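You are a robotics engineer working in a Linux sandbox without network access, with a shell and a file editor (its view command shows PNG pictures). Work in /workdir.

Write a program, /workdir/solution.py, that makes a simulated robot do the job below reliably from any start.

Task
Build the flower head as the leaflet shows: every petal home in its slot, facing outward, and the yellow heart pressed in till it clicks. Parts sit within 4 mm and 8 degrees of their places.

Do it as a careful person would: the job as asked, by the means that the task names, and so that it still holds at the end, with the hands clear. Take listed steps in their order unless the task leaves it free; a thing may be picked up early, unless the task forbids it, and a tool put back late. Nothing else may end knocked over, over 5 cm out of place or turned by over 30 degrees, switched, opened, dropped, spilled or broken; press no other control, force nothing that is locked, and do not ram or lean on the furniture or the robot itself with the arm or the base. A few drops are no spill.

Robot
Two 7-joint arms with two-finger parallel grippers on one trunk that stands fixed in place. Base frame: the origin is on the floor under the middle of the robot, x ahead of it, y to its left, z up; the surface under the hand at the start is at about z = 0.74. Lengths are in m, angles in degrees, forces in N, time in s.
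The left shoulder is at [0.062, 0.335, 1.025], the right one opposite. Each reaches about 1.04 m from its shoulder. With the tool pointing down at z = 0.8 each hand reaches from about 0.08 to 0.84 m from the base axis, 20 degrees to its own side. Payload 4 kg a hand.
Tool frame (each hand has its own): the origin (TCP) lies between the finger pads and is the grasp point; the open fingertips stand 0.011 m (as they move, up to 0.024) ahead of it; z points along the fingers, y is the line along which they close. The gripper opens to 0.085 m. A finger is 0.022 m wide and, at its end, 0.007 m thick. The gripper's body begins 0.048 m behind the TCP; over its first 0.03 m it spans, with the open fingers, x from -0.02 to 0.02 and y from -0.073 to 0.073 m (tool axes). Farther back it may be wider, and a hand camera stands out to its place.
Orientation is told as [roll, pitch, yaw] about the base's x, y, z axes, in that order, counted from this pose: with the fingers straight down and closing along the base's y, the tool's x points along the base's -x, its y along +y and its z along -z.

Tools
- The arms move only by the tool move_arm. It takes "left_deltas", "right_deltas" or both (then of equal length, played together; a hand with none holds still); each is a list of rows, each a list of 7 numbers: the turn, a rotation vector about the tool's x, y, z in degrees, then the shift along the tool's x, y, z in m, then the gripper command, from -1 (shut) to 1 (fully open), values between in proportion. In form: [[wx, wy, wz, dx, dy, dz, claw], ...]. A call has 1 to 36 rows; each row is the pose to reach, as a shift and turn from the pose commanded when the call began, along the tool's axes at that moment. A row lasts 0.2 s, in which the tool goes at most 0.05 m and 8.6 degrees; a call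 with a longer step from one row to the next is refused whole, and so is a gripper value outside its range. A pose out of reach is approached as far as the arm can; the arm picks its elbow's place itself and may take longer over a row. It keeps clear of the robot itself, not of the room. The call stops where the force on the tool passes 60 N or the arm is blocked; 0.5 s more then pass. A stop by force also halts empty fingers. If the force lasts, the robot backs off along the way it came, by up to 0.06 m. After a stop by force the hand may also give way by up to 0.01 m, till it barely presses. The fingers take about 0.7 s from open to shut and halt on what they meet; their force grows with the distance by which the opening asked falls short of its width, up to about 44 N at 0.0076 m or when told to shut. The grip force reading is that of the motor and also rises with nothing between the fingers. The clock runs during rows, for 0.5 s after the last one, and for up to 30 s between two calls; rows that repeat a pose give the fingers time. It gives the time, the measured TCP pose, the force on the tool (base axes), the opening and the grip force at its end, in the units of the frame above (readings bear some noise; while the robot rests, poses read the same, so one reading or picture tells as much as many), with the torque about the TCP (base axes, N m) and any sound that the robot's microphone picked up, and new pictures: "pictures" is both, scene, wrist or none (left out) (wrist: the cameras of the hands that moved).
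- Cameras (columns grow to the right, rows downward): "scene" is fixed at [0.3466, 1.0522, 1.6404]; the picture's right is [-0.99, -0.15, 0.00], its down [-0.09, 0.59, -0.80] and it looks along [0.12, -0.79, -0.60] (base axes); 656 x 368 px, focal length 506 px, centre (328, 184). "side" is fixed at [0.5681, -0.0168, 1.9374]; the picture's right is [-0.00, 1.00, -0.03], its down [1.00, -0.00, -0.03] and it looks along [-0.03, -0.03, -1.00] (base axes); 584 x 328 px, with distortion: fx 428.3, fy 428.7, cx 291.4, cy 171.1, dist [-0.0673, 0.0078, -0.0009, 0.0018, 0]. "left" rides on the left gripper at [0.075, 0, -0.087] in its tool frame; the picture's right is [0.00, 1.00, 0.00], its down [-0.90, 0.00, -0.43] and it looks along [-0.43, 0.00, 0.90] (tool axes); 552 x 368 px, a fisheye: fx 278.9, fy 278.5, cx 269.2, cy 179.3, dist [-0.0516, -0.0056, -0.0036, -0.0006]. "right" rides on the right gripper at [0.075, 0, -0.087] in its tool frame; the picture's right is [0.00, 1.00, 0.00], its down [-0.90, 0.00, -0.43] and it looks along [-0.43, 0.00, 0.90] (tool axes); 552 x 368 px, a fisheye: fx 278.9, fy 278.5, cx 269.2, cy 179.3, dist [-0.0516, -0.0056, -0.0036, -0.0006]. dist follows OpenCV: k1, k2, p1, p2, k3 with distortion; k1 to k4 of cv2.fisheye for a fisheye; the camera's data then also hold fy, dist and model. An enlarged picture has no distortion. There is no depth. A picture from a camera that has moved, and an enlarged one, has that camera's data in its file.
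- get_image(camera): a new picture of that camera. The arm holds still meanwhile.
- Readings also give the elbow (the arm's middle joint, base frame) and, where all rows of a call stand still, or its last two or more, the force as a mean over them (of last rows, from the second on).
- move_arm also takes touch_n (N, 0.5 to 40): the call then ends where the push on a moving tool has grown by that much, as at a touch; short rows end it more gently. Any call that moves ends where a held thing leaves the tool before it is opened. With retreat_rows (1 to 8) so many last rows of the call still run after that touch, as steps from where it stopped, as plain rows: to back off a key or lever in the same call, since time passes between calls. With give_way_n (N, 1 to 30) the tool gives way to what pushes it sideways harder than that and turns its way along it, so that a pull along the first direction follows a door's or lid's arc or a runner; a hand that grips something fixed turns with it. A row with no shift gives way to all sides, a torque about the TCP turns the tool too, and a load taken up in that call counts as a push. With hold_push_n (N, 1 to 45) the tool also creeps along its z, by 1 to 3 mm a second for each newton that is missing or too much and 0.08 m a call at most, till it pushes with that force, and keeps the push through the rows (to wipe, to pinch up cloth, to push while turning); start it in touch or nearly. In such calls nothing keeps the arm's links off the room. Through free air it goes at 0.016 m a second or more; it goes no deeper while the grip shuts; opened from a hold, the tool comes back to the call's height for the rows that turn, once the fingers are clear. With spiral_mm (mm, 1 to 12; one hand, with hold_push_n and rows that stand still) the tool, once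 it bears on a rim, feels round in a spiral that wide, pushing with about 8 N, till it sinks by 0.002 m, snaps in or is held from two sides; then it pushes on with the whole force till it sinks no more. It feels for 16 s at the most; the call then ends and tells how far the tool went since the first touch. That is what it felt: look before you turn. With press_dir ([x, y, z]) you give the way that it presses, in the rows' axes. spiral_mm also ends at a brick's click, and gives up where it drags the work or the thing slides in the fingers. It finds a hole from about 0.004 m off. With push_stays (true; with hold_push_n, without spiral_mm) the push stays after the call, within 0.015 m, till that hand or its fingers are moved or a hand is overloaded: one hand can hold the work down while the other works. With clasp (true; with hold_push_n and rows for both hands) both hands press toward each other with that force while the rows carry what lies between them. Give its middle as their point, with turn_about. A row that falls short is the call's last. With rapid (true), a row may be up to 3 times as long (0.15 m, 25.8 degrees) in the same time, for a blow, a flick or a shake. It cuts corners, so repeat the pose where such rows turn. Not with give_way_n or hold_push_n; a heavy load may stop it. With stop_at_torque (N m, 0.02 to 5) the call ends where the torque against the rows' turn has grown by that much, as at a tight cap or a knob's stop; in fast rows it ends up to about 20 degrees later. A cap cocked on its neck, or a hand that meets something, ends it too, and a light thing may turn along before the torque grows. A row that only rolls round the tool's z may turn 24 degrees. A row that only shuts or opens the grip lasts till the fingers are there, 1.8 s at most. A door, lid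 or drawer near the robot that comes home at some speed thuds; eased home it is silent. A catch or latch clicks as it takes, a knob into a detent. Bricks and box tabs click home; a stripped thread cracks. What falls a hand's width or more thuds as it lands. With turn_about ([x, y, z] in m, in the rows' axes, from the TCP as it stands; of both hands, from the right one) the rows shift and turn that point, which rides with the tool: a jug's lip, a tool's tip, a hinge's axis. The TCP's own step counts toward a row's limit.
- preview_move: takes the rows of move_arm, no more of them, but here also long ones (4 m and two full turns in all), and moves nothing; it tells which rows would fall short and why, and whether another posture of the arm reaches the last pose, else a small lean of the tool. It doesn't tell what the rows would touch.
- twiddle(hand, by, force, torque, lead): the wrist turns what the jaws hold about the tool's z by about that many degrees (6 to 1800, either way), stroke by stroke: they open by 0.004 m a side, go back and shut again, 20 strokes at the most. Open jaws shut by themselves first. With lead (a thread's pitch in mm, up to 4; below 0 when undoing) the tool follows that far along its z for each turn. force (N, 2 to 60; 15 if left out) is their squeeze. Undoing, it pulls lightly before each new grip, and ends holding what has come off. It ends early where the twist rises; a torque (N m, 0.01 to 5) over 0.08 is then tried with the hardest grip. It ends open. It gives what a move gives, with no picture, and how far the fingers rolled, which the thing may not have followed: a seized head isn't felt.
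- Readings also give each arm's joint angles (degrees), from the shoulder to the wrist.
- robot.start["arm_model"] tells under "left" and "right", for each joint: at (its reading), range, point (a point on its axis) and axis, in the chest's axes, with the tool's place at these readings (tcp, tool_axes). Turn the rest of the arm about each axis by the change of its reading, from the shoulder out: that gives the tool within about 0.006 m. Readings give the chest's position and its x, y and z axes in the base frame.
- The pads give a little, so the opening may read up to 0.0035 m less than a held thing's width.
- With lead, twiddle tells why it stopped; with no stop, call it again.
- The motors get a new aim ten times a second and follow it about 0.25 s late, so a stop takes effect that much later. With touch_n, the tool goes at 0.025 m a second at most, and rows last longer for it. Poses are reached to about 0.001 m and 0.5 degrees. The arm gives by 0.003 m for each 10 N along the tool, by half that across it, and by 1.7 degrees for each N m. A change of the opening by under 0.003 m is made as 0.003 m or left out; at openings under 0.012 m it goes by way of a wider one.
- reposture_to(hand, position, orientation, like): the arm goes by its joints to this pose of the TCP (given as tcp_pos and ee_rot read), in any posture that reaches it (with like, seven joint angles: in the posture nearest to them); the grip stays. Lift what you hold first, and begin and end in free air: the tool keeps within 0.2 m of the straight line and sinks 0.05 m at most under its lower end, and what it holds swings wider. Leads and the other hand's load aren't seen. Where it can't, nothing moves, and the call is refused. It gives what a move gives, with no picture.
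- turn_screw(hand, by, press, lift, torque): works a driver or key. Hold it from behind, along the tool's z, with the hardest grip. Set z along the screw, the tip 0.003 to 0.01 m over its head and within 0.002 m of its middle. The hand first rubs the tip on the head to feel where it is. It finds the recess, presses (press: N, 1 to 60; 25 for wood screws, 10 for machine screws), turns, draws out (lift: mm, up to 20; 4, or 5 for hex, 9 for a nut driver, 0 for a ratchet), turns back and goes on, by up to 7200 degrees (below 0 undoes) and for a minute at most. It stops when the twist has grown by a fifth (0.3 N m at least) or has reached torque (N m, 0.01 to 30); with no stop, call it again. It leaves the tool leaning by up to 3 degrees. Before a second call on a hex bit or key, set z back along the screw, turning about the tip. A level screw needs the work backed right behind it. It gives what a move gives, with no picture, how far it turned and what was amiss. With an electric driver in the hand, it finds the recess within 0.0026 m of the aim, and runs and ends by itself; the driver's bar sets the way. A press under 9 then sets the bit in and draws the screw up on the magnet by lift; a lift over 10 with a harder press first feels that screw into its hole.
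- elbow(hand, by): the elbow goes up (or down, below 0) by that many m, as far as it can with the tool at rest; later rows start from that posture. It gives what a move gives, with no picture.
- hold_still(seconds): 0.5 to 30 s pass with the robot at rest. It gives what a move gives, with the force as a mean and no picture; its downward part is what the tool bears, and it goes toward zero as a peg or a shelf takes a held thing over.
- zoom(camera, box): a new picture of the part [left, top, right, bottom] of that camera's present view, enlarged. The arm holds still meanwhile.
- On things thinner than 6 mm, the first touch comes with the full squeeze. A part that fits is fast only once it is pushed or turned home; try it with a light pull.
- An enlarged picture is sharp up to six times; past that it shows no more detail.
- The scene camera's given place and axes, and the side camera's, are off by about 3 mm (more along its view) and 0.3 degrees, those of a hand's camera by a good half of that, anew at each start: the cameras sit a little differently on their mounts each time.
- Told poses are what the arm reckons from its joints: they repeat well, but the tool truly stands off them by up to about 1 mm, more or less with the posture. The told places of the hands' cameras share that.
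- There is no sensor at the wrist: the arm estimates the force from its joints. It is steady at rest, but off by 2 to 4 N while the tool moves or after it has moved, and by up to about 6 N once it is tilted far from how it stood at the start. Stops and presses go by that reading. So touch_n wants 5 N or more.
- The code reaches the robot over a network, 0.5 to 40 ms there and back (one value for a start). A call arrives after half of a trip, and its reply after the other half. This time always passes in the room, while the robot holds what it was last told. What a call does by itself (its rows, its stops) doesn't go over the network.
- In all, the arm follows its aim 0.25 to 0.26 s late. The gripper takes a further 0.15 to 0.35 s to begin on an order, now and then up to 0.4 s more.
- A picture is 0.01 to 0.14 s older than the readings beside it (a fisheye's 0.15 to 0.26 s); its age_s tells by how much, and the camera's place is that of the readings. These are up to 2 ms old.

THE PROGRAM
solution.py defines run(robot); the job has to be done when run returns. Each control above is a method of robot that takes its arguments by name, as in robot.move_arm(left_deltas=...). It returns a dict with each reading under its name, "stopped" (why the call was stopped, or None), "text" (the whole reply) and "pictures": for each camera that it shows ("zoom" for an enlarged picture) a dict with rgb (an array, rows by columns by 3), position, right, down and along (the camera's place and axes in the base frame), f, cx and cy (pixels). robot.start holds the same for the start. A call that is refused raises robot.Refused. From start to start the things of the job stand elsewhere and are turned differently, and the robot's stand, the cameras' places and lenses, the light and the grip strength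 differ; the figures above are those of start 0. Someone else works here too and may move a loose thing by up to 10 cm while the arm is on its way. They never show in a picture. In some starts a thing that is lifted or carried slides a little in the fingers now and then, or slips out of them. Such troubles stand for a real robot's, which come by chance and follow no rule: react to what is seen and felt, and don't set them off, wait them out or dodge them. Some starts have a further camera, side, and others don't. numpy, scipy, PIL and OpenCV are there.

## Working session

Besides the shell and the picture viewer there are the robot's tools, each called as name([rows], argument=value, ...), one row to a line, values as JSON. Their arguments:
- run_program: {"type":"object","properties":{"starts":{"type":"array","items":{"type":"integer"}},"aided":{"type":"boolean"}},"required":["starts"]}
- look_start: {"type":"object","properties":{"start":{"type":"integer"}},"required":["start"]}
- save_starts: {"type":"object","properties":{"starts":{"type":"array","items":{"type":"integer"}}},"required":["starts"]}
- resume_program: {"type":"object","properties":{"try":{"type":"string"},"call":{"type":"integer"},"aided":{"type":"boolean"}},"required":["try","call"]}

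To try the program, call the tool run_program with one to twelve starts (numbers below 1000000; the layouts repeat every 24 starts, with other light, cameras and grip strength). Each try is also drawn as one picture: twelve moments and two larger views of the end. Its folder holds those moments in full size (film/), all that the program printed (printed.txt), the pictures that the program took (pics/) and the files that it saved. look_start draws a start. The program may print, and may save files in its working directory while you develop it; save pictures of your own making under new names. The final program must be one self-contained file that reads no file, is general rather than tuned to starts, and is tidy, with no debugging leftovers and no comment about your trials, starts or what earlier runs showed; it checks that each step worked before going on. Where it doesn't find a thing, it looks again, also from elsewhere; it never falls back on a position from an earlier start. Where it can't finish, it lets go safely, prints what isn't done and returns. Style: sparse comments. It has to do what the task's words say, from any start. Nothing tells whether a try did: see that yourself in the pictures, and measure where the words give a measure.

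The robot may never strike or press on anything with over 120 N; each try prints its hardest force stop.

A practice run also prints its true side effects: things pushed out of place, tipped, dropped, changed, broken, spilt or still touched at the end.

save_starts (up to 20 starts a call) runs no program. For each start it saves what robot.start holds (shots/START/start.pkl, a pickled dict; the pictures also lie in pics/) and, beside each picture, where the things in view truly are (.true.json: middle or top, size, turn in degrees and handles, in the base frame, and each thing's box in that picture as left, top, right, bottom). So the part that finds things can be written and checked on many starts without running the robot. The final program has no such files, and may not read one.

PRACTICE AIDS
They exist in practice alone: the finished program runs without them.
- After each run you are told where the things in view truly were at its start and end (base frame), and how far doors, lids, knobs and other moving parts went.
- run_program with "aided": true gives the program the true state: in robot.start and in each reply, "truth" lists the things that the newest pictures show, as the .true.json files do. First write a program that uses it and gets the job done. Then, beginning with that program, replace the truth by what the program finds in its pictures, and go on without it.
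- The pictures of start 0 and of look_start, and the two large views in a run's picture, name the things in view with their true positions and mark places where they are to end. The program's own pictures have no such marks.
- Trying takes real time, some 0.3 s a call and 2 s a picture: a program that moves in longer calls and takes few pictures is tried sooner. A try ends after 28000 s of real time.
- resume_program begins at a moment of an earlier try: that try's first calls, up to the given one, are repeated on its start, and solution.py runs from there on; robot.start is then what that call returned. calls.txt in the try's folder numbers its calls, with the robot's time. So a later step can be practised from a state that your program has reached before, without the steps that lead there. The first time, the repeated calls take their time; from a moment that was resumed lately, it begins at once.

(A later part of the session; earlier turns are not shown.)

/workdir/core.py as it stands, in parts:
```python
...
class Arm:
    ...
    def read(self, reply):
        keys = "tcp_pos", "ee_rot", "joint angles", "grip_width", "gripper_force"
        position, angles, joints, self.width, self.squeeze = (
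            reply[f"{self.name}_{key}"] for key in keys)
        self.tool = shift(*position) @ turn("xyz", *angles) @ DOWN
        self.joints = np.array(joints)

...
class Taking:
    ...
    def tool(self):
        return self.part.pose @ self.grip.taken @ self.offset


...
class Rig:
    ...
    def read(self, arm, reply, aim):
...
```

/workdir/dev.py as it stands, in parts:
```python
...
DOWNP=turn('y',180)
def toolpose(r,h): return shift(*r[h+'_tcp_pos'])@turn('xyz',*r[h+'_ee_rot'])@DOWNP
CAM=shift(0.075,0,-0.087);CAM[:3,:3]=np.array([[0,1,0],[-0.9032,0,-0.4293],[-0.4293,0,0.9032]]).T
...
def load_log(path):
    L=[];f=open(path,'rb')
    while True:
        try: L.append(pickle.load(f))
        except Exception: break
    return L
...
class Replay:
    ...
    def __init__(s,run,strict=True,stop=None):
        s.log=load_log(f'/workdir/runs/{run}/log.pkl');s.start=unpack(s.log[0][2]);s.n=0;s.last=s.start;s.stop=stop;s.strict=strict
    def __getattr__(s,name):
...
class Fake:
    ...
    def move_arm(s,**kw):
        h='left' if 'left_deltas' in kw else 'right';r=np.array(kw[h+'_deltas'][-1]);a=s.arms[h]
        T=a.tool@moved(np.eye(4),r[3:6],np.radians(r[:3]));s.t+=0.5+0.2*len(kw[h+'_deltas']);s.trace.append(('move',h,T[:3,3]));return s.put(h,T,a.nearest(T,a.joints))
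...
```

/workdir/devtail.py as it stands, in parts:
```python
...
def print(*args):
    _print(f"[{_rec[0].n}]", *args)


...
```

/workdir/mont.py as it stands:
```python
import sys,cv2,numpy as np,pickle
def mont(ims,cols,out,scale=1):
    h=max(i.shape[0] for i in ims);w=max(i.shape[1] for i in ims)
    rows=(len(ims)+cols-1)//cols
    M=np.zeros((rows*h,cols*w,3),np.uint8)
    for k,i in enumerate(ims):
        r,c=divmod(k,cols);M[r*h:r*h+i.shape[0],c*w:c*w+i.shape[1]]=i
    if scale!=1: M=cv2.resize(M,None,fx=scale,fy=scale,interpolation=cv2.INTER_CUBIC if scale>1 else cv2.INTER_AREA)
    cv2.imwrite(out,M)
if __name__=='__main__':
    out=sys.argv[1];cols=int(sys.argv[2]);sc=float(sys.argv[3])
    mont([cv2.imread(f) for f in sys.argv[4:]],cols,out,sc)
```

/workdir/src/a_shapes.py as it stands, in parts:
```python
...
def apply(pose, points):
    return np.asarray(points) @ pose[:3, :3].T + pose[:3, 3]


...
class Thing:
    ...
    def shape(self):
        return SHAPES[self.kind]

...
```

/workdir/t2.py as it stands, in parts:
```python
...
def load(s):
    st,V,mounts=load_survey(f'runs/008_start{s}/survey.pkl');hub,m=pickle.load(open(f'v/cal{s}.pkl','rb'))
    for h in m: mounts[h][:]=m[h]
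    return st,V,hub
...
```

View /workdir/runs/034_start58/film.png

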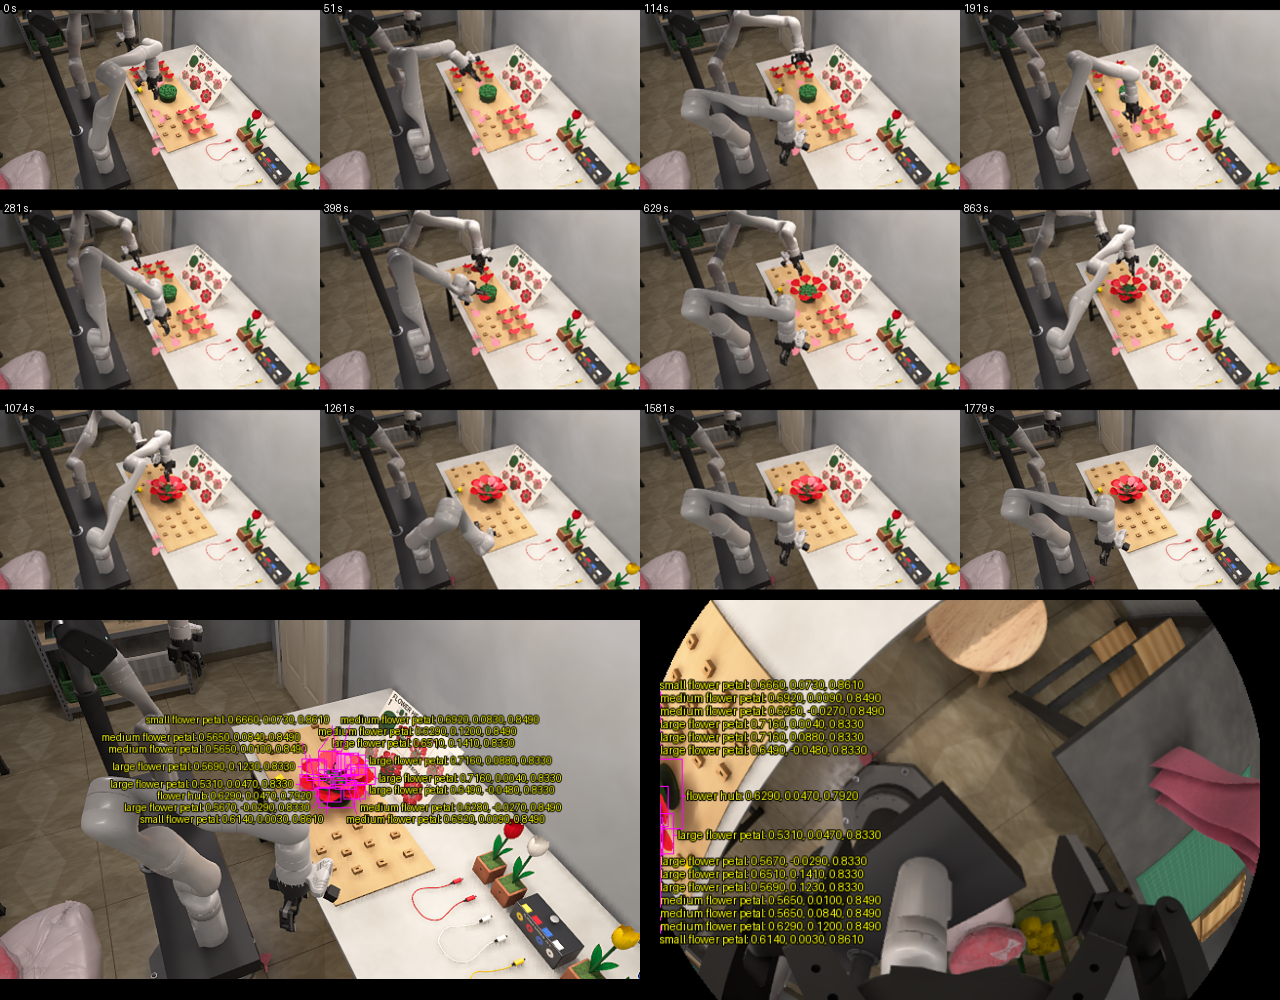

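```bash
cd /workdir && cat dev.py | head -60; grep -l "slipped" runs/*/printed.txt; cat > t38.py <<'E'
"""slips in all runs: where the hand was"""
from dev import *
import re
for f in sorted(glob.glob('runs/*/printed.txt')):
    T=open(f).read().splitlines()
    run=f.split('/')[1]
    hits=[i for i,l in enumerate(T) if 'slipped' in l and l.startswith('[')]
    if not hits or not os.path.exists(f'runs/{run}/log.pkl'): continue
    L=load_log(f'runs/{run}/log.pkl')
    for i in hits:
        n=int(T[i][1:T[i].index(']')])
        if n>=len(L): continue
        name,kw,r=L[n]
        hand=kw.get('hand') or ('left' if 'left_deltas' in kw else 'right')
        pick=[l for l in T[:i] if 'PICK' in l][-1:]
        print(run,n,name,np.round(r[hand+'_tcp_pos'],3),pick and pick[0][:70])
E
python3 t38.py
```

```text
import os
os.environ['OMP_NUM_THREADS']=os.environ['OPENBLAS_NUM_THREADS']='1'
import glob,pickle,time,sys,types
import numpy as np,cv2
from mont import mont
np.set_printoptions(precision=3,suppress=True,linewidth=170)
src=''.join(open(f).read() for f in sorted(glob.glob('/workdir/src/*.py')))
if open('/workdir/core.py').read()!=src:
    open(f'/workdir/core{os.getpid()}.tmp','w').write(src);os.replace(f'/workdir/core{os.getpid()}.tmp','/workdir/core.py')
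from core import *
import core
DOWNP=turn('y',180)
def toolpose(r,h): return shift(*r[h+'_tcp_pos'])@turn('xyz',*r[h+'_ee_rot'])@DOWNP
CAM=shift(0.075,0,-0.087);CAM[:3,:3]=np.array([[0,1,0],[-0.9032,0,-0.4293],[-0.4293,0,0.9032]]).T
def load_survey(path):
    S=pickle.load(open(path,'rb'));mounts={'left':np.eye(4),'right':np.eye(4)};V={}
    for n,r in S[1:]:
        h=n.split('_')[1];v=View(list(r['pictures'].values())[0],mounts[h]);v.grippers=[(v.told@inv(CAM),0.085)];V[n]=v
    return S[0][1],V,mounts
def overlay(v,things,scale=1,clear=True):
    im=cv2.resize(v.picture['rgb'][...,::-1],None,fx=scale,fy=scale,interpolation=cv2.INTER_CUBIC)
    for t in things:
        for e in t.shape.edges:
            u=(v.project(apply(t.pose,e[:2]))+.5)*scale-.5
            if np.abs(u).max()<3000: cv2.line(im,tuple(map(int,u[0]*16)),tuple(map(int,u[1]*16)),[(255,255,0),(255,0,0),(0,0,0),(255,0,255),(0,255,255),(0,255,255)][t.kind],1,cv2.LINE_AA,4)
    if clear:
        c,_=cv2.findContours(cv2.resize(v.clear,None,fx=scale,fy=scale),cv2.RETR_LIST,cv2.CHAIN_APPROX_NONE);cv2.drawContours(im,c,-1,(0,160,255),1)
    return im
def load_log(path):
    L=[];f=open(path,'rb')
    while True:
        try: L.append(pickle.load(f))
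        except Exception: break
    return L
def unpack(r):
    if not isinstance(r,dict) or not r.get('pictures'): return r
    r=dict(r);r['pictures']={k:{**p,'rgb':cv2.imdecode(p['rgb'],1)} for k,p in r['pictures'].items()};return r
class Diverged(BaseException): pass
class Replay:
    class Refused(Exception): pass
    def __init__(s,run,strict=True,stop=None):
        s.log=load_log(f'/workdir/runs/{run}/log.pkl');s.start=unpack(s.log[0][2]);s.n=0;s.last=s.start;s.stop=stop;s.strict=strict
    def __getattr__(s,name):
        def call(**kw):
            s.n+=1
            if s.n>=len(s.log) or s.n==s.stop: raise Diverged('end')
            n,k,r=s.log[s.n]
            if n!=name: raise Diverged(f'{s.n}: {name} instead of {n}')
            if isinstance(r,str): raise s.Refused(r)
            s.last=unpack(r);return s.last
        return call
class Fake:
    """kinematic stand-in without pictures"""
    class Refused(Exception): pass
    def __init__(s,start):
        s.start=start;s.state=dict(start);s.arms={h:Arm(h,start) for h in('left','right')};s.t=0;s.trace=[]
    def put(s,h,T,q):
        s.state=dict(s.state);s.state[h+'_tcp_pos']=T[:3,3].tolist();s.state[h+'_ee_rot']=Rotation.from_matrix((T@DOWN)[:3,:3]).as_euler('xyz',degrees=True).tolist();s.state[h+'_joint angles']=list(q);s.arms[h].read(s.state);return s.state
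    def move_arm(s,**kw):
        h='left' if 'left_deltas' in kw else 'right';r=np.array(kw[h+'_deltas'][-1]);a=s.arms[h]
runs/014_start1/printed.txt
runs/015_start4/printed.txt
runs/016_start8/printed.txt
runs/021_start0/printed.txt
runs/021_start32/printed.txt
runs/026_start50/printed.txt
runs/034_start51/printed.txt
runs/034_start58/printed.txt
014_start1 486 reposture_to [ 0.592 -0.184  0.945] [474] PICK right medium petal True block 0 0 2 [7.5 0.  0. ] 2.4 True
015_start4 660 move_arm [0.582 0.164 0.87 ] [645] PICK left small petal False block 75 4 28 [-6.  0.  0.] 11.2 Fal
015_start4 975 move_arm [ 0.464 -0.465  0.93 ] [964] PICK right heart False head 20 0 62 [ 0.   0.  -1.5] 4.3 True
016_start8 74 reposture_to [ 0.638 -0.101  0.927] [60] PICK right medium petal True block 0 0 2 [7.5 0.  3. ] 7.1 False
021_start0 419 reposture_to [ 0.596 -0.051  0.981] [407] PICK right medium petal True block -10 0 12 [7.5 0.  1.5] 2.1 Tr
021_start32 492 move_arm [0.666 0.198 0.928] [481] PICK right medium petal False block 0 0 47 [7.5 0.  0. ] 3.8 Tru
026_start50 543 move_arm [ 0.418 -0.405  0.891] [533] PICK right small petal False block 10 0 57 [7.5 0.  0. ] 5.9 Tru
026_start50 622 move_arm [ 0.295 -0.421  0.889] [611] PICK right small petal False block 90 0 17 [0.  0.  1.5] 6.0 Fal
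034_start51 449 reposture_to [ 0.756 -0.24   0.949] [437] PICK right medium petal True block 0 8 8 [7.5 0.  0. ] 4.4 True
034_start58 578 move_arm [ 0.411 -0.342  0.93 ] [567] PICK right small petal False block 90 0 6 [0.  0.  1.5] 4.3 Fals
```

```bash
cd /workdir && cat src/c_world.py
```

```text
# ---------------------------------------------------------------- finding things

BOARD_HALF = np.array([0.1825, 0.4425])
STAND_HEIGHT = 0.0165
STANDS = np.array([  # on the board, from its middle (mm): petals' stands, then the heart's
    *product((-112, 1, 114), (324, 418)), (114, 230), *product((26, 126), (-179, -268, -357)),
    *product((-61,), (-191, -271, -351)), (-136, -231), (-136, -311), (-100, 204)]) * MM
STAND_KINDS = np.repeat((LARGE, MEDIUM, SMALL, HEART), [ring[0] for ring in RINGS]).tolist()
LEAFLET_HALF_WIDTH, LEAFLET_LENGTH, LEAFLET_LEAN = 0.21, 0.308, 30
LEAFLET_DRAWINGS = (("green", 152, 210, 32), ("petal", 50, 205, 36), ("petal", -50, 205, 38),
                    ("petal", -151, 205, 38), ("petal", 151, 68, 35), ("petal", 26, 85, 48),
                    ("petal", -126, 72, 47))
AREA_X, AREA_Y = (0.17, 1.0), (-0.7, 0.7)


def agreement(views, images, points, least=1):
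    """The mean of the images at these points, over the views that see them."""
    total, count = np.zeros((2, *points.shape[:-1]), np.float32)
    for view, image in zip(views, images):
        pixels = view.project(points)
        seen = sample(view.clear, pixels)
        total += seen * sample(image, pixels)
        count += seen
    return total / np.maximum(count, least)


def climb(score, start, steps, rounds=4):
    """Grid search round the best so far, with ever finer steps."""
    best = np.array(start, float)
    pattern = grid(*[np.arange(-2, 3)] * len(best)).reshape(-1, len(best))
    for n in range(rounds):
        options = best + pattern * steps / 2 ** n
        scores = score(options)
        best = options[scores.argmax()]
    return best, scores.max()


def placed(options, points):
    """The points, for each option of x, y and bearing in degrees."""
    angle = np.radians(options[:, 2:])
    x, y, z = points.T
    return np.stack([options[:, :1] + x * np.cos(angle) - y * np.sin(angle),
                     options[:, 1:2] + x * np.sin(angle) + y * np.cos(angle), z + 0 * angle], -1)


def probe_score(views, probes, options):
    return sum(weight * agreement(views, [v.masks[colour] for v in views],
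                                  placed(options, points)).mean(1)
               for colour, points, weight in probes)


def find_board(views):
    plane = grid(np.arange(*AREA_X, 0.005), np.arange(*AREA_Y, 0.005), [BOARD_Z])[:, :, 0]
    wood = agreement(views, [v.masks["wood"] - 0.5 * v.masks["grey"] for v in views], plane)
    share = uniform_filter(wood, tuple((BOARD_HALF / 0.0025).astype(int)), mode="constant")
    if share.max() < 0.3:
        return None
    probes = []
    for margin, weight in ((-6, 1), (-2, 1), (2, -1), (6, -1)):
        corners = rectangle(*(BOARD_HALF + margin * MM), BOARD_Z)
        probes.append(("wood", np.linspace(corners, np.roll(corners, 1, 0), 30).reshape(-1, 3),
                       weight))
    start = [*plane.reshape(-1, 3)[share.argmax(), :2], 0]
    (x, y, bearing), _ = climb(lambda o: probe_score(views, probes, o), start, (0.005, 0.005, 2))
    return shift(x, y, BOARD_Z) @ turn("z", bearing)


def find_leaflet(views, board):
    """The frame of the sheet behind the board: y along its lower edge, z up its face."""
    sheet = shift(z=TABLE_Z) @ turn("y", LEAFLET_LEAN)
    probes, blank = [], []
    for colour, y, z, radius in LEAFLET_DRAWINGS:
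        ring = [(circle(r, 0, 8)[:, ::-1] + [0, y, z]) * MM for r in (radius - 9, radius + 16)]
        probes.append((colour, apply(sheet, ring[0]), 1 / 7))
        blank.append(apply(sheet, ring[1]))
    probes.append(("grey", np.concatenate(blank), 1))
    options = grid(board[0, 3] + np.arange(0.17, 0.35, 0.015),
                   board[1, 3] + np.arange(-0.24, 0.25, 0.02), np.arange(-24, 25, 6)).reshape(-1, 3)
    starts = options[np.argsort(-probe_score(views, probes, options))[:3]]
    (x, y, bearing), score = max((climb(lambda o: probe_score(views, probes, o), start,
                                        (0.008, 0.008, 3), 3) for start in starts),
                                 key=lambda found: found[1])
    return shift(x, y) @ turn("z", bearing) @ sheet if score > 1.1 else None


def resting(kind, attitude):
    """The part in that attitude with its lowest point at height 0 and its middle at x = y = 0."""
    shape = SHAPES[kind]
    x, y, _ = apply(attitude, shape.middle)
    return shift(-x, -y, -apply(attitude, shape.cloud)[:, 2].min()) @ attitude


def attitudes(kind, unusual):
    lying = LYING_PITCH[kind]
    if kind == HEART:
        return [turn("y", pitch) for pitch in ((30, 55, 105, 135, 180) if unusual else (0, lying))]
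    if not unusual:
        return [turn("y", pitch) for pitch in (2.5, *range(lying + 17, 10, -17))]
    return [turn("XY", roll, pitch) for roll in (-70, -35, 0, 35, 70)
            for pitch in range(0, 360, 30 if abs(roll) < 50 else 60)]


def best_views(views, point, things=()):
    """The views that see the point: first near and steep ones, with no thing in the way."""
    def rank(view):
        covered = sample(view.cover(things), view.project(point))
        return norm(view.eye - point) / unit(view.eye - point)[2] ** 2 * (1 + 3 * covered)

    return sorted((view for view in views if view.sees(point)), key=rank)[:7]


def paleness(thing, views):
    ratios = []
    for view in views:
        area = cv2.erode(view.draw(thing), np.ones((3, 3))) & view.clear & view.masks["petal"]
        red, green, blue = view.picture["rgb"][area > 0].T.astype(float)
        ratios.append((green + blue) / (2 * red + 1))
    ratios = np.concatenate(ratios)
    return np.median(ratios) if len(ratios) else 0.0


class World:
    """What is known of the table: fixed things, the hub, seated parts and loose parts."""

    def __init__(self):
        self.board = self.leaflet = self.hub = None
        self.seated, self.loose = {}, []
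        self.attempts = Counter()  # for each seat and each place on the board
        room = grid(*(np.arange(*span, 0.02) for span in ((0.2, 1), (-0.8, 0.8), (0.86, 1.01))))
        self.clutter = room[room[..., 2] < 0.87 + (room[..., 0] - 0.62).clip(0)]

    @property
    def things(self):
        return [self.hub, *self.seated.values(), *self.loose] if self.hub else []

    def others(self, thing):
        return [other for other in self.things if other is not thing]

    def seat_pose(self, kind, index):
        return self.hub.pose @ seat(kind, index)

    def seated_part(self, kind, index):
        return Thing(kind, self.seat_pose(kind, index) @ turn("y", SEATED_PITCH[kind]), sunk=True)

    def free_seats(self, kind):
        return [index for index in range(RINGS[kind][0]) if (kind, index) not in self.seated]

    def missing(self):
        counts = Counter(thing.kind for thing in self.things)
        return [kind for kind, ring in enumerate(RINGS) if counts[kind] < ring[0]]

    def off_board(self, points):
        """How far the points lie beyond the board's edge; negative on the board."""
        return (np.abs(apply(inv(self.board), points)[..., :2]) - BOARD_HALF).max(-1)

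    def floor(self, points):
        return np.where(self.off_board(points) < 2 * MM, BOARD_Z, TABLE_Z)

    def stand_places(self):
        return apply(self.board, np.c_[STANDS, np.full(len(STANDS), STAND_HEIGHT)])

    def fixed_cloud(self):
        if self.board is None:
            return self.clutter
        stand = skin(np.array([rectangle(half, half * 0.66, z)[[0, 1, 2, 3, 0]] for half, z in (
            (0.016, 0), (0.016, STAND_HEIGHT), (0, STAND_HEIGHT))]), 3 * MM)
        ring = skin(np.array([circle(radius, z) for radius, z in (
            (0.0145, 0), (0.0145, STAND_HEIGHT), (0, STAND_HEIGHT))]), 3 * MM)
        pieces = [(ring if n == len(STANDS) else stand) + [x, y, 0]
                  for n, (x, y) in enumerate(STANDS, 1)]
        corners = rectangle(*BOARD_HALF, 0)
        pieces.append(np.linspace(corners, np.roll(corners, 1, 0), 200).reshape(-1, 3))
        pieces = [apply(self.board, np.concatenate(pieces)), self.clutter]
        if self.leaflet is not None:
            half = LEAFLET_HALF_WIDTH + 0.012
            face = grid([-0.008], np.arange(-half, half + MM, 0.012),
                        np.linspace(0.01, LEAFLET_LENGTH + 0.012, 28)).reshape(-1, 3)
            face = apply(self.leaflet, face)
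            sides = [face[rows] * [1, 1, share] + UP * TABLE_Z * (1 - share)
                     for rows in (slice(28), slice(-28, None)) for share in np.arange(0, 1, 0.06)]
            pieces += [face, *sides]
        return np.concatenate(pieces)

    def hide_leaflet(self, views):
        if self.leaflet is None:
            return
        face = grid([0], np.linspace(-1, 1, 9) * (LEAFLET_HALF_WIDTH - 0.01),
                    np.linspace(0.015, LEAFLET_LENGTH, 7))[0]
        for view in views:
            mask, points = np.zeros(view.size, np.uint8), apply(self.leaflet, face)
            ahead = (points - view.eye) @ view.camera[:3, 2] > 0.02
            pixels = view.project(points)
            for i, j in product(range(8), range(6)):
                if ahead[i:i + 2, j:j + 2].all():
                    fill(mask, pixels[i:i + 2, j:j + 2].reshape(4, 2))
            view.clear &= 1 - mask

    def place_hub(self, pose):
        for thing in self.seated.values():
            thing.pose = pose @ inv(self.hub.pose) @ thing.pose
        self.hub.pose = pose

    def match_hub(self, views, others, leeway, reaches, **options):
        """The hub's pose by its slots and by the petals that were seated last, and its merit."""
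        hub, seated = replace(self.hub), list(self.seated.values())
        riders = [thing for thing in seated if thing.kind < HEART][-7:]
        match = fit(hub, views, [*seated, *others], leeway, reaches, riders=riders, **options)
        return hub.pose, match

    def fit_hub(self, views, others=(), mount=None):
        """Refines the hub's pose; False, with nothing changed, where it isn't there."""
        pose, match = self.match_hub(views, others, (5, 5, 0.3, 0.1, 0.1, 2), (5, 3, 2, 1, 1),
                                     mount=mount)
        if match.support > 0.55:
            self.place_hub(pose)
        return match.support > 0.55

    def find_hub(self, views):
        top = RINGS[SMALL][2] + BOARD_Z
        plane = grid(np.arange(*AREA_X, 0.003), np.arange(*AREA_Y, 0.003), [top])[:, :, 0]
        green = agreement(views, [v.masks["green"] for v in views], plane, min(2, len(views)))
        green = cv2.GaussianBlur(green, (0, 0), 4 if self.seated else 12)
        probes = []
        for kind in (LARGE, MEDIUM, SMALL, HEART):
            free = [seat(kind, index) for index in self.free_seats(kind)]
            if free:
                rims = [apply(pose, circle(9.5 * MM, BOARD_Z, 4) @ turn("z", 45)[:3, :3])
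                        for pose in free]
                slots = [apply(pose, [[0, y * MM, BOARD_Z] for y in (-4, 0, 4)]) for pose in free]
                probes += [("green", np.concatenate(slots), -1), ("green", np.concatenate(rims), 1),
                           ("petal", np.concatenate(slots), -1)]
        for (kind, index), thing in self.seated.items():
            probes += [(colour, apply(seat(kind, index), points[::3]) + UP * BOARD_Z, weight / 3)
                       for colour, points, weight in thing.shape.probes]
        probes = [(colour, np.concatenate([p for c, p, w in probes if (c, w) == (colour, weight)]),
                   weight * sum((c, w) == (colour, weight) for c, _, w in probes))
                  for colour, weight in dict.fromkeys((c, w) for c, _, w in probes)]
        found = []
        for _ in range(3):
            seed = plane.reshape(-1, 3)[green.argmax()]
            green[norm(plane - seed, axis=2) < 0.03] = 0
            near = [view for view in views if view.sees(seed)]
            near = sorted(near, key=lambda view: -unit(view.eye - seed)[2])[:3]
            if not near:
                break
            steps = np.arange(-0.012, 0.0121, 0.004)
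            options = grid(seed[0] + steps, seed[1] + steps, np.arange(0, 360, 4)).reshape(-1, 3)
            for start in options[np.argsort(-probe_score(near, probes, options))[:3]]:
                found.append(climb(lambda o: probe_score(near, probes, o), start,
                                   (0.002, 0.002, 2), 2))
        before = self.hub
        for (x, y, bearing), _ in sorted(found, key=lambda entry: -entry[1])[:3]:
            self.hub = self.hub or Thing(HUB, np.eye(4))
            was = self.hub.pose
            self.place_hub(shift(x, y, BOARD_Z) @ turn("z", bearing))
            if self.fit_hub(best_views(views, self.hub.middle)):
                return True
            self.place_hub(was)
        self.hub = before
        return False

    def evidence(self, views, colour, known, kinds):
        """1 where the colour shows unexplained, 0.5 where a known thing may hide it.

        Where only one kind is sought, its shade also counts on top of the rings under it."""
        images = []
        for view in views:
            hidden = grow(view.cover([t for t in known if t.kind != HUB]), 1)
            if len(kinds) == 1:
                others = [t for t in known if t.kind >= kinds[0] or t in self.loose]
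                hidden &= grow(view.cover(others), 1) | (view.shades != kinds[0])
            shown = view.masks[colour].astype(np.float32)
            shown[(view.draw(self.hub) > 0) & (shown == 0)] = 0.3
            images.append(np.where(hidden, np.float32(0.5), shown))
        return images

    def guesses(self, views, seed, kinds, known, unusual):
        """The likeliest poses of a part whose middle lies near the seed."""
        step = np.array([3, 3, 4]) * MM
        base = float(self.floor(seed))
        levels = [base] if seed[2] < BOARD_Z + 0.075 else np.arange(-0.045, 0, 0.012) + seed[2]
        low = np.r_[seed[:2] - 36 * step[:2], levels[0] - 2 * step[2]]
        space = low + grid(np.arange(73), np.arange(73), np.arange(40)) * step
        strides = np.array([73 * 40, 40, 1])
        colours = {colour for kind in kinds for colour, _, _ in SHAPES[kind].probes}
        fields = {colour: agreement(views, self.evidence(views, colour, known, kinds), space)
                  for colour in colours}
        nudges = grid(np.arange(-6, 7, 2), np.arange(-6, 7, 2), [0]).reshape(-1, 3)
        bearings = np.c_[np.tile(seed[:2], (24, 1)), np.arange(24) * 15]
        found = []
        for kind, level in product(kinds, levels):
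            for attitude in attitudes(kind, unusual):
                pose = shift(z=level) @ resting(kind, attitude)
                scores = 0
                for colour, points, weight in SHAPES[kind].probes:
                    cells = np.rint((placed(bearings, apply(pose, points)) - low) / step) @ strides
                    cells = cells.astype(int)[:, None] + (nudges @ strides)[:, None]
                    scores = scores + weight * fields[colour].take(cells, mode="clip").mean(2)
                best = scores.max(1)
                peaks = np.flatnonzero((best >= np.roll(best, 1)) & (best >= np.roll(best, -1)))
                for n in peaks[np.argsort(-best[peaks])[:2]]:
                    x, y = seed[:2] + (nudges[scores[n].argmax()] * step)[:2]
                    found.append((best[n], Thing(kind, shift(x, y) @ turn("z", 15 * n) @ pose)))
        return [thing for _, thing in sorted(found, key=lambda entry: -entry[0])]

    def in_slot(self, thing):
        slots = [self.seat_pose(thing.kind, index)[:3, 3] for index in self.free_seats(thing.kind)]
        gap = norm(np.array([*self.stand_places(), *slots]) - thing.pose[:3, 3], axis=1).min()
        return thing.pose[2, 2] > 0.95 and gap < 0.012

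    def fit_part(self, thing, views, others, reaches, leeway=(10, 10, 6, 15, 15, 15)):
        """Refines a part's pose and tells how well the pictures bear it out, from 0 to 1."""
        thing.sunk = thing.sunk or self.in_slot(thing)
        match = fit(thing, views, others, leeway, reaches)
        if thing.kind == HEART:
            x, y, z = thing.pose[:3, 2]
            thing.pose = shift(*thing.pose[:3, 3]) @ turn(
                "ZY", *np.degrees([np.arctan2(y, x), np.arccos(np.clip(z, -1, 1))]))
        if match.count < 20 or min(thing.pose[2, 3], thing.middle[2] + 0.01) < TABLE_Z - 3 * MM:
            return 0.0
        return match.support * filled(thing, views, others) ** 2

    def identify(self, views, seed, kinds, known):
        near = [t for t in known if norm(t.middle - seed) < 0.25]
        views = best_views(views, seed, near)[:4]
        best, best_score = None, 0.45
        for unusual in (False, True) if views else ():
            for thing in self.guesses(views, seed, kinds, near, unusual)[:8]:
                score = self.fit_part(thing, views, near, (9, 7, 5, 3, 2, 2))
                if self.off_board(thing.middle) > 0.05 and thing.cloud[:, 2].min() > BOARD_Z + 0.02:
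                    continue  # nothing there for it to lie on
                if score > best_score and thing.kind != HEART:
                    pale = paleness(thing, views)
                    score *= 1 - 0.4 * ((pale > PALENESS[1]) != (thing.kind == SMALL))
                if score > best_score:
                    best, best_score = thing, score
                if best_score > 0.85:
                    return best
            if best_score > 0.7:
                break
        return best

    def find_parts(self, views):
        """Lists the loose parts anew; returns the places of unexplained colour near the board."""
        self.loose, unexplained = [], []
        for kind, place in zip(STAND_KINDS, self.stand_places()):
            pose = moved(self.board @ turn("ZY", -90, 2.5), place - self.board[:3, 3])
            thing = Thing(kind, pose, True)
            near = best_views(views, thing.middle)
            if near and filled(thing, near, self.things) > 0.6 and self.fit_part(
                    thing, near, self.things, (5, 3, 2, 2), (4, 4, 2, 3, 3, 3)) > 0.6:
                self.loose.append(thing)
        step = 0.005
        space = grid(np.arange(*AREA_X, step), np.arange(*AREA_Y, step),
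                     np.arange(0.757, 0.93, 0.014))
        from_hub = norm(space[..., :2] - self.hub.pose[:2, 3], axis=-1)
        usable = (space[..., 2] < 0.835) | (from_hub < 0.15)
        pixels = [view.project(space[usable]) for view in views]
        seen = np.array([sample(view.clear, at) for view, at in zip(views, pixels)])
        for kinds in ([HEART], [LARGE, MEDIUM, SMALL], [MEDIUM], [SMALL]):
            colour, tried = SHAPES[kinds[0]].probes[0][0], np.zeros(space.shape[:2], bool)
            for _ in range(40):
                if len(kinds) == 1 and kinds[0] not in self.missing():
                    break
                images = self.evidence(views, colour, self.things, kinds)
                values = np.array([sample(image, at) for image, at in zip(images, pixels)]) * seen
                fresh = (values == 1).sum(0)
                field = np.zeros(usable.shape, np.float32)
                field[usable] = fresh * (fresh >= 2) * (values.sum(0) >= 0.62 * seen.sum(0)) * (
                    ((values == 0) & seen).sum(0) <= 0.2 * seen.sum(0))
                depth = distance_transform_edt(field.max(2) > 0) * ~tried
                if depth.max() * step < 0.011:
                    break
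                depth += cv2.GaussianBlur(depth, (0, 0), 2)
                i, j = np.unravel_index(np.argmax(depth * ~tried), depth.shape)
                column = field[max(i - 3, 0):i + 4, max(j - 3, 0):j + 4].sum((0, 1))
                seed = space[i, j, column.argmax()]
                tried |= norm(space[:, :, 0, :2] - seed[:2], axis=2) < 0.02
                thing = self.identify(views, seed, kinds, self.things)
                if thing:
                    self.loose.append(thing)
                else:
                    unexplained.append((seed, kinds))
        for thing in list(self.loose):
            near = best_views(views, thing.middle)
            if self.fit_part(thing, near, self.others(thing), (3, 2, 2)) < 0.4:
                self.loose.remove(thing)
                unexplained.append((thing.middle, [thing.kind]))
        self.settle_board()
        return sorted(((place, kinds) for place, kinds in unexplained
                       if self.off_board(place) < (0.1 if place[2] < BOARD_Z + 0.04 else 0)),
                      key=lambda entry: max(0, self.off_board(entry[0])))

    def settle_board(self):
        """Standing petals show more exactly than the board's edges where the stands are."""
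        feet = np.array([t.pose[:3, 3] for t in self.loose if t.sunk and t.kind != HEART])
        if len(feet) < 4:
            return
        for _ in range(2):
            stands = self.stand_places()
            misses = feet - stands[norm(feet[:, None] - stands, axis=2).argmin(1)]
            arms = np.cross(UP, feet - misses - self.board[:3, 3])
            rows = np.c_[np.tile(np.eye(2), (len(feet), 1)), arms[:, :2].ravel()]
            x, y, angle = np.linalg.solve(rows.T @ rows + 0.01 * np.eye(3),
                                          rows.T @ misses[:, :2].ravel())
            self.board = moved(self.board, (x, y, 0), angle * UP)

    def find_clutter(self, views):
        space = grid(np.arange(AREA_X[0], 1.1, 0.01), np.arange(-0.85, 0.75, 0.01),
                     np.arange(0.775, 1.04, 0.012))
        images = [grow(view.masks["petal"] | view.masks["green"], 2)
                  & (1 - grow(view.cover(self.things), 5)) for view in views]
        solid = agreement(views, images, space, 3) > 0.85
        solid = np.maximum.accumulate(solid[..., ::-1], 2)[..., ::-1]
        self.clutter = space[solid]
```

```bash
cd /workdir && ls shots; python3 - <<'E'
import glob,cv2
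from mont import mont
ims=[]
for r in ['034_start48','034_start51','034_start53','034_start54','034_start55','034_start57','034_start58','034_start59','026_start50']:
    im=cv2.imread(f'runs/{r}/pics/000_scene.png');cv2.putText(im,r,(4,20),0,.7,(255,255,255),2);ims.append(im)
mont(ims,3,'v/a.png',0.8)
E
cat src/d_arms.py
```

```text
0
1
10
11
2
3
4
5
6
7
8
9
# ---------------------------------------------------------------- arms

UPPER_ARM, FOREARM, HAND = 0.4208, 0.3143, 0.3095
JOINT_LOW = np.array([-175, -126, -175, 2, -175, -117, -175.0])
JOINT_HIGH = np.array([175, 126, 175, 145, 175, 117, 175.0])
DOWN = turn("y", 180)
CAMERA = shift(0.075, 0, -0.087) @ turn("YZ", -25.42, 90)
PLANNING, RUNNING = 1.2, 0.5  # how much margin is asked of a posture
OPEN, FINGERTIP = 0.085, 0.0235
HAND_BALLS = np.array([[0, 0, -0.015, 0.05], [0, 0, -0.07, 0.075], [0.08, 0, -0.1, 0.03],
                       [0.012, 0, -0.15, 0.07], [0, 0, -0.21, 0.05], [0, 0, -0.26, 0.05]])
POSTS = np.array([[x, y, z, 0.05]
                  for x, y, top in ((0.06, 0.33, 1), (0.06, -0.33, 1), (-0.03, 0, 2))
                  for z in np.arange(0.72, top, 0.05)])


def zyz(axes):
    return np.degrees(np.c_[np.arctan2(axes[:, 1, 2], axes[:, 0, 2]),
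                            np.arccos(np.clip(axes[:, 2, 2], -1, 1)),
                            np.arctan2(axes[:, 2, 1], -axes[:, 2, 0])])


def ball_gap(a, b):
    return (norm(a[:, None, :3] - b[:, :3], axis=2) - a[:, 3:] - b[:, 3]).min()


class Arm:
    """Kinematics and present state of one arm."""

    def __init__(self, name, start):
        self.name, self.side = name, 1 if name == "left" else -1
        self.shoulder = np.array([0.06, 0.33 * self.side, 1.025])
        self.signs = np.array([-self.side, 1, self.side, 1, self.side, 1, self.side])
        self.lens, self.mount = start["pictures"][name], np.eye(4)
        self.read(start)
        self.aim, self.opening = self.tool, OPEN
        self.held = self.grip = None

    def read(self, reply):
        keys = "tcp_pos", "ee_rot", "joint angles", "grip_width", "gripper_force"
        position, angles, joints, self.width, self.squeeze = (
            reply[f"{self.name}_{key}"] for key in keys)
        self.tool = shift(*position) @ turn("xyz", *angles) @ DOWN
        self.joints = np.array(joints)

    def forward(self, joints):
        """The tool's pose, and balls (x, y, z, radius) round the links and the hand."""
        angles = joints * self.signs
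        upper = turn("ZYZ", *angles[:3])
        fore = upper @ turn("y", angles[3])
        tool = fore @ turn("ZYZ", *angles[4:6], angles[6] + 180)
        elbow = self.shoulder + UPPER_ARM * upper[:3, 2]
        wrist = elbow + FOREARM * fore[:3, 2]
        tool[:3, 3] = wrist + HAND * tool[:3, 2]
        links = np.r_[np.linspace(self.shoulder, elbow, 8)[3:-1], np.linspace(elbow, wrist, 7)]
        return tool, np.r_[np.c_[links, np.full(len(links), 0.058)],
                           np.c_[apply(tool, HAND_BALLS[:, :3]), HAND_BALLS[:, 3]]]

    def postures(self, tool, care):
        """Joint angles all round the elbow's circle, each with a cost; None out of reach."""
        wrist = tool[:3, 3] - HAND * tool[:3, 2]
        span = norm(wrist - self.shoulder)
        if not 0.26 < span < UPPER_ARM + FOREARM - 0.012 * care:
            return None
        axis = (wrist - self.shoulder) / span
        along = (span ** 2 + UPPER_ARM ** 2 - FOREARM ** 2) / (2 * span)
        up = unit(UP - axis * axis[2])
        swivel = np.radians(np.arange(-70, 71, 7))[:, None]
        upper = along * axis + np.sqrt(UPPER_ARM ** 2 - along ** 2) * (
            np.cos(swivel) * up + np.sin(swivel) * np.cross(up, axis))
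        upper, fore = upper / UPPER_ARM, (span * axis - upper) / FOREARM
        hinge = unit(np.cross(upper, fore))
        first = zyz(np.stack([np.cross(hinge, upper), hinge, upper], 2))
        last = zyz(np.stack([np.cross(hinge, fore), hinge, fore], 1) @ tool[:3, :3] * [-1, -1, 1])
        bend = np.degrees(np.arccos((upper * fore).sum(1)))
        joints = np.concatenate([np.c_[shoulder, bend, last]
                                 for shoulder in (first, first * [1, -1, 1] + [180, 0, 180])])
        joints = (joints * self.signs + 180) % 360 - 180
        margin = np.minimum(joints - JOINT_LOW, JOINT_HIGH - joints)
        cost = ((np.maximum(0, 22 - margin) ** 2).sum(1) / 150 + np.tile(swivel[:, 0], 2) ** 2 / 2
                + np.maximum(0, 18 - np.abs(joints[:, [1, 5]])).sum(1) / 12
                + (np.abs(joints[:, [0, 2, 4]] / 130) ** 4).sum(1) + 0.3 * (joints[:, 1] < 0)
                + np.maximum(0, span - 0.7) * 40)
        return joints, np.where(margin.min(1) < 6 * care, np.inf, cost)

    def nearest(self, tool, joints):
        """The posture for that pose that lies nearest to those joint angles."""
        options = self.postures(tool, RUNNING)
        if options is None or options[1].min() == np.inf:
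            return None
        return options[0][np.argmin(options[1] + np.abs(options[0] - joints).max(1) / 10)]

    def body(self, joints):
        """Balls round the arm and what it holds."""
        tool, balls = self.forward(joints)
        if self.held is None:
            return balls
        middle = apply(tool @ inv(self.grip.settled), self.held.shape.middle)
        return np.r_[balls, [[*middle, 0.055]]]

    def reach(self, *tools, care=RUNNING):
        """Cost and joint angles of the posture at the first pose that serves all the poses."""
        options = [self.postures(tool, care) for tool in tools]
        if any(option is None for option in options):
            return np.inf, None
        joints = options[0][0]
        costs = np.max([np.where(np.abs(q - joints).max(1) < 50 + 10 / care, c, np.inf)
                        for q, c in options], 0)
        costs += 4 * max(0, -self.side * tools[0][1, 3] - 0.12)
        for best in np.argsort(costs + np.abs(joints - self.joints)[:, :6].max(1) / 300)[:5:2]:
            if costs[best] < np.inf and all(
                    ball_gap(self.forward(q[best])[1], POSTS) > 0.015 + 0.02 * care
                    for q, _ in options):
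                return costs[best], joints[best]
        return np.inf, None


def gaps(tool, opening, cloud, offsets=np.zeros((1, 3)), enough=0.008):
    """The room between gripper and points, for each shift of the tool along its own axes."""
    centres, halves, axes = gripper_boxes(opening)
    low, high = offsets.min(0), offsets.max(0)
    local = (cloud - tool[:3, 3]) @ tool[:3, :3]
    local = local[((local > low - [0.06, 0.095, 0.36] - enough)
                   & (local < high + [0.105, 0.095, 0.025] + enough)).all(1)]
    room = np.full(len(offsets), enough)
    for centre, half, frame in zip(centres, halves, axes) if len(local) else ():
        points, shifts = (local - centre) @ frame, offsets @ frame
        points = points[((points > shifts.min(0) - half - enough)
                         & (points < shifts.max(0) + half + enough)).all(1)]
        if len(points):
            outside = np.maximum.reduce([np.abs(points[:, k] - shifts[:, k:k + 1]) - half[k]
                                         for k in range(3)])
            room = np.minimum(room, outside.min(1))
    return room


def swept_gaps(tool, opening, cloud, offsets, way):
    """The least room along a way of further shifts."""
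    return np.min([gaps(tool, opening, cloud, offsets + step) for step in way], 0)


def floor_gaps(world, tool, opening, offsets):
    corners = box_points(opening, 2).reshape(-1, 3)
    points = apply(tool, corners + offsets[:, None])
    return (points[..., 2] - world.floor(points)).min(1)


def tightness(room, least=1 * MM):
    lack = np.maximum(0, least + 3.5 * MM - room)
    return np.where(room < least, np.inf, (lack / (2.5 * MM)) ** 2)


def tilt(tool):
    return np.degrees(np.arccos(np.clip(-tool[2, 2], -1, 1)))


def raised(tool, height):
    return moved(tool, height * UP)


def backed(tool, distance):
    return tool @ shift(z=-distance)


def facing(target, bearing, elevation, distance, off_axis, spin=0):
    """The tool pose whose camera sees the target from there, off_axis degrees below its axis."""
    line = shift(*target) @ turn("ZYZ", bearing, 90 - elevation, spin) @ shift(z=distance)
    return line @ turn("y", -off_axis) @ DOWN @ turn("z", 180) @ shift(*-CAMERA[:3, 3])
```

View /workdir/v/a.png

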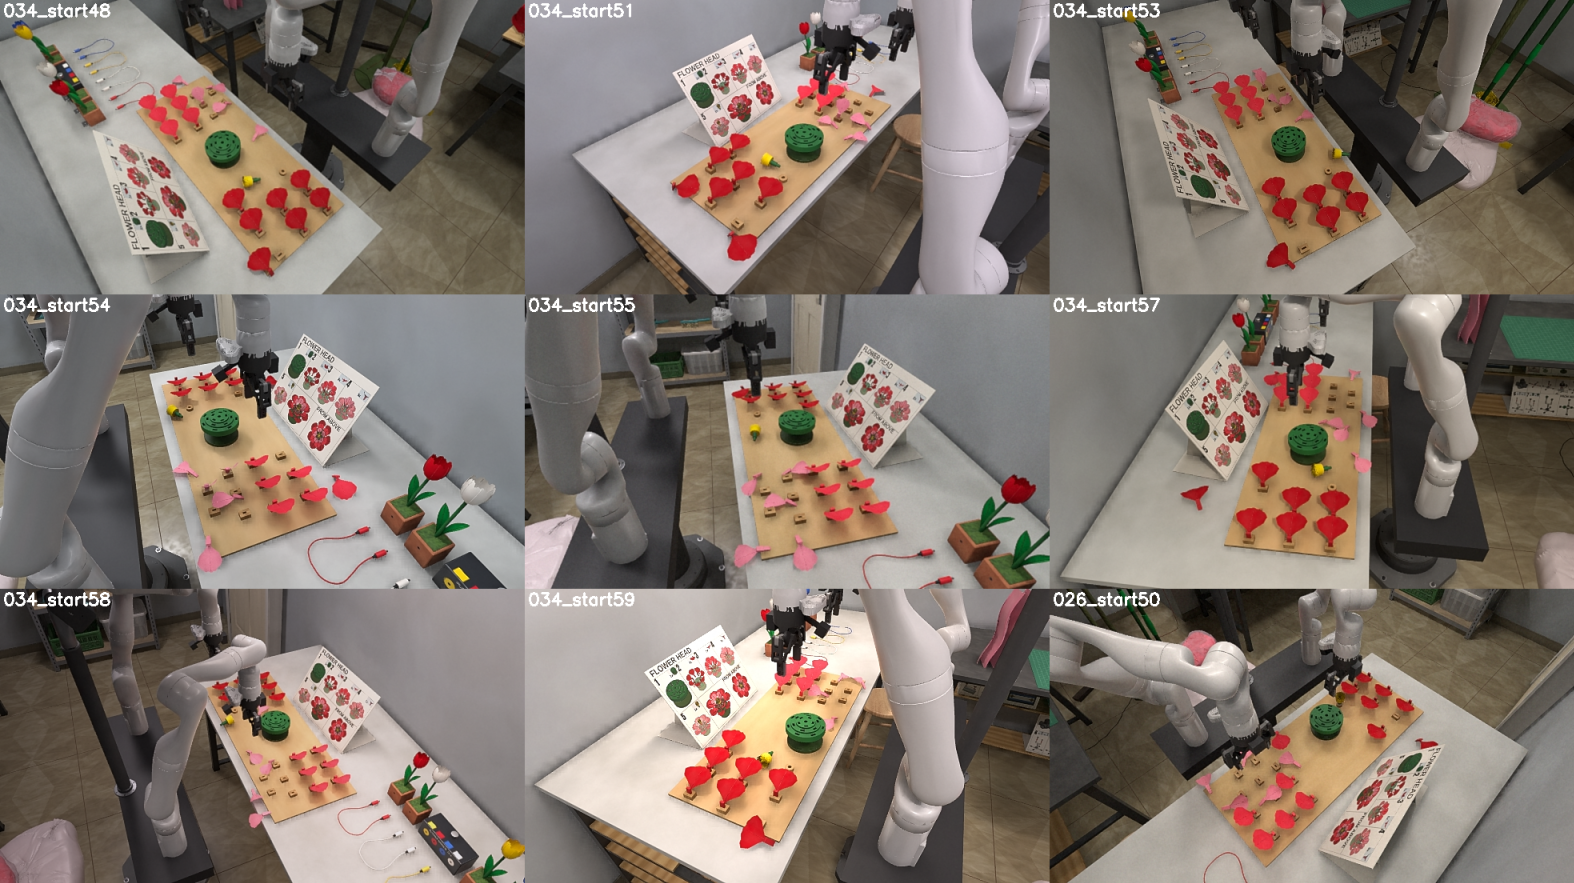

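```bash
cd /workdir && cat edit.py; grep -n "TABLE_Z\b" src/a_shapes.py | head -3; sed -n 55,130p src/a_shapes.py; cat > t39.py <<'E'
"""where picks and lay-downs happen in the board's frame"""
from dev import *
for run in sys.argv[1:]:
    f=open(f'runs/{run}/states.pkl','rb');S=[]
    while True:
        try:S.append(pickle.load(f))
        except Exception:break
    L=load_log(f'runs/{run}/log.pkl');out=[]
    for (n,s),(m,t) in zip(S,S[1:]):
        s=pickle.loads(s);t=pickle.loads(t)
        for a in t['arms']:
            if a.held is not None and not any(b.held for b in s['arms']):
                p=apply(inv(t['world'].board),apply(a.tool@inv(a.grip.settled),a.held.shape.middle))
                if p[0]<-0.08: out.append((n,a.held.kind,int(p[0]*1000),int(p[1]*1000)))
    print(run,out)
E
python3 t39.py $(ls runs | grep ^034)
```

```text
def sub(p,*pairs):
    p='/workdir/src/'+p;s=open(p).read()
    for a,b in pairs:
        assert s.count(a)==1,(p,a,s.count(a));s=s.replace(a,b)
    open(p,'w').write(s)
def between(p,a,b,new):
    p='/workdir/src/'+p;s=open(p).read()
    assert s.count(a)==1,(a,s.count(a));i=s.index(a);j=s.index(b,i) if b else len(s)
    open(p,'w').write(s[:i]+new+s[j:])
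18:TABLE_Z, BOARD_Z = 0.74, 0.749
              "30,0,90 117,0,232 216,0,387 326,0,533 448,0,668")
LYING_PITCH, SEATED_PITCH = (31, 47, 64, 80.6), (2.2, 2.2, 3.2, 0)


# ---------------------------------------------------------------- geometry

def shift(x=0.0, y=0.0, z=0.0):
    pose = np.eye(4)
    pose[:3, 3] = x, y, z
    return pose


def turn(axes, *degrees):
    pose = np.eye(4)
    pose[:3, :3] = Rotation.from_euler(axes, [degrees], degrees=True).as_matrix()[0]
    return pose


def apply(pose, points):
    return np.asarray(points) @ pose[:3, :3].T + pose[:3, 3]


def moved(pose, offset, twist=(0, 0, 0)):
    """The pose shifted, and turned about its own origin, along the base's axes."""
    out = pose.copy()
    out[:3, 3] += offset
    out[:3, :3] = Rotation.from_rotvec(twist).as_matrix() @ pose[:3, :3]
    return out


def difference(start, end):
    """Shift and rotation vector from one pose to another, along the base's axes."""
    twist = Rotation.from_matrix(end[:3, :3] @ start[:3, :3].T).as_rotvec()
    return np.r_[end[:3, 3] - start[:3, 3], twist]


def apart(a, b):
    delta = difference(a, b)
    return norm(delta[:3]), np.degrees(norm(delta[3:]))


def unit(vectors):
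    return vectors / np.maximum(norm(vectors, axis=-1, keepdims=True), 1e-12)


def grid(*axes):
    return np.stack(np.meshgrid(*axes, indexing="ij"), -1)


def thin(points, cell):
    keys = np.round(points / cell).astype(np.int64) @ [1, 1 << 16, 1 << 32]
    return points[np.unique(keys, return_index=True)[1]]


def skin(mesh, spacing):
    """Points spread over a surface that is given as rows of vertices."""
    for axis in (0, 1):
        mesh = np.moveaxis(mesh, axis, 0)
        strips = [np.linspace(a, b, int(norm(b - a, axis=1).max() / spacing) + 2)
                  for a, b in zip(mesh, mesh[1:])]
        mesh = np.moveaxis(np.concatenate(strips), 0, axis)
    return thin(mesh.reshape(-1, 3), spacing)


def circle(radius, z, count=24):
    angle = np.arange(count) * 2 * np.pi / count
    return np.c_[radius * np.cos(angle), radius * np.sin(angle), np.full(count, z)]


def rectangle(half_x, half_y, z):
    return np.array([[1, 1, 1], [-1, 1, 1], [-1, -1, 1], [1, -1, 1]]) * [half_x, half_y, z]


def seat(kind, index):
    count, radius, height, bearing = RINGS[kind]
    return turn("z", bearing + 360 * index / count) @ shift(radius, 0, height)
034_start48 [(122, 0, -111, 278), (146, 0, -111, 372), (446, 2, -215, -16), (528, 2, -180, -314), (590, 2, -104, -193), (660, 3, -136, -140)]
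034_start51 [(143, 0, -170, 457), (167, 0, -110, 277), (561, 2, -133, -219), (587, 2, -138, -398), (640, 2, -188, -146), (699, 2, -137, -396), (741, 3, -98, 367)]
034_start53 [(68, 3, -166, 156), (127, 0, -112, 277), (151, 0, -111, 371), (447, 2, -80, -501), (498, 2, -164, -98), (529, 2, -117, -219), (557, 2, -123, -395), (615, 2, -122, -401), (651, 3, -92, -157)]
034_start54 [(63, 3, -163, 190), (120, 0, -110, 278), (146, 0, -110, 372), (449, 1, -123, 263), (484, 2, -190, -110), (515, 2, -182, -439), (565, 2, -136, -256), (594, 2, -103, -301), (629, 2, -122, 261)]
034_start55 [(93, 0, -144, 394), (119, 0, -112, 278), (473, 2, -121, -96), (501, 2, -218, -419), (562, 2, -175, -200), (594, 2, -124, -112), (623, 2, -120, -293), (693, 3, -124, 167)]
034_start57 [(92, 2, -114, -51), (120, 2, -189, 85), (176, 0, -112, 277), (200, 0, -111, 371), (503, 2, -142, -476), (593, 2, -205, -148), (623, 2, -89, -111), (663, 3, -123, -171)]
034_start58 [(61, 2, -105, -195), (121, 0, -110, 278), (147, 0, -111, 372), (486, 2, -125, -122), (513, 2, -106, -396), (567, 2, -237, -393), (619, 2, -203, -306), (649, 2, -137, -178)]
034_start59 [(94, 2, -132, -52), (122, 0, -107, 451), (148, 0, -111, 278), (471, 2, -88, -434), (522, 2, -122, -173), (549, 2, -143, -422), (604, 2, -122, -172)]
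```

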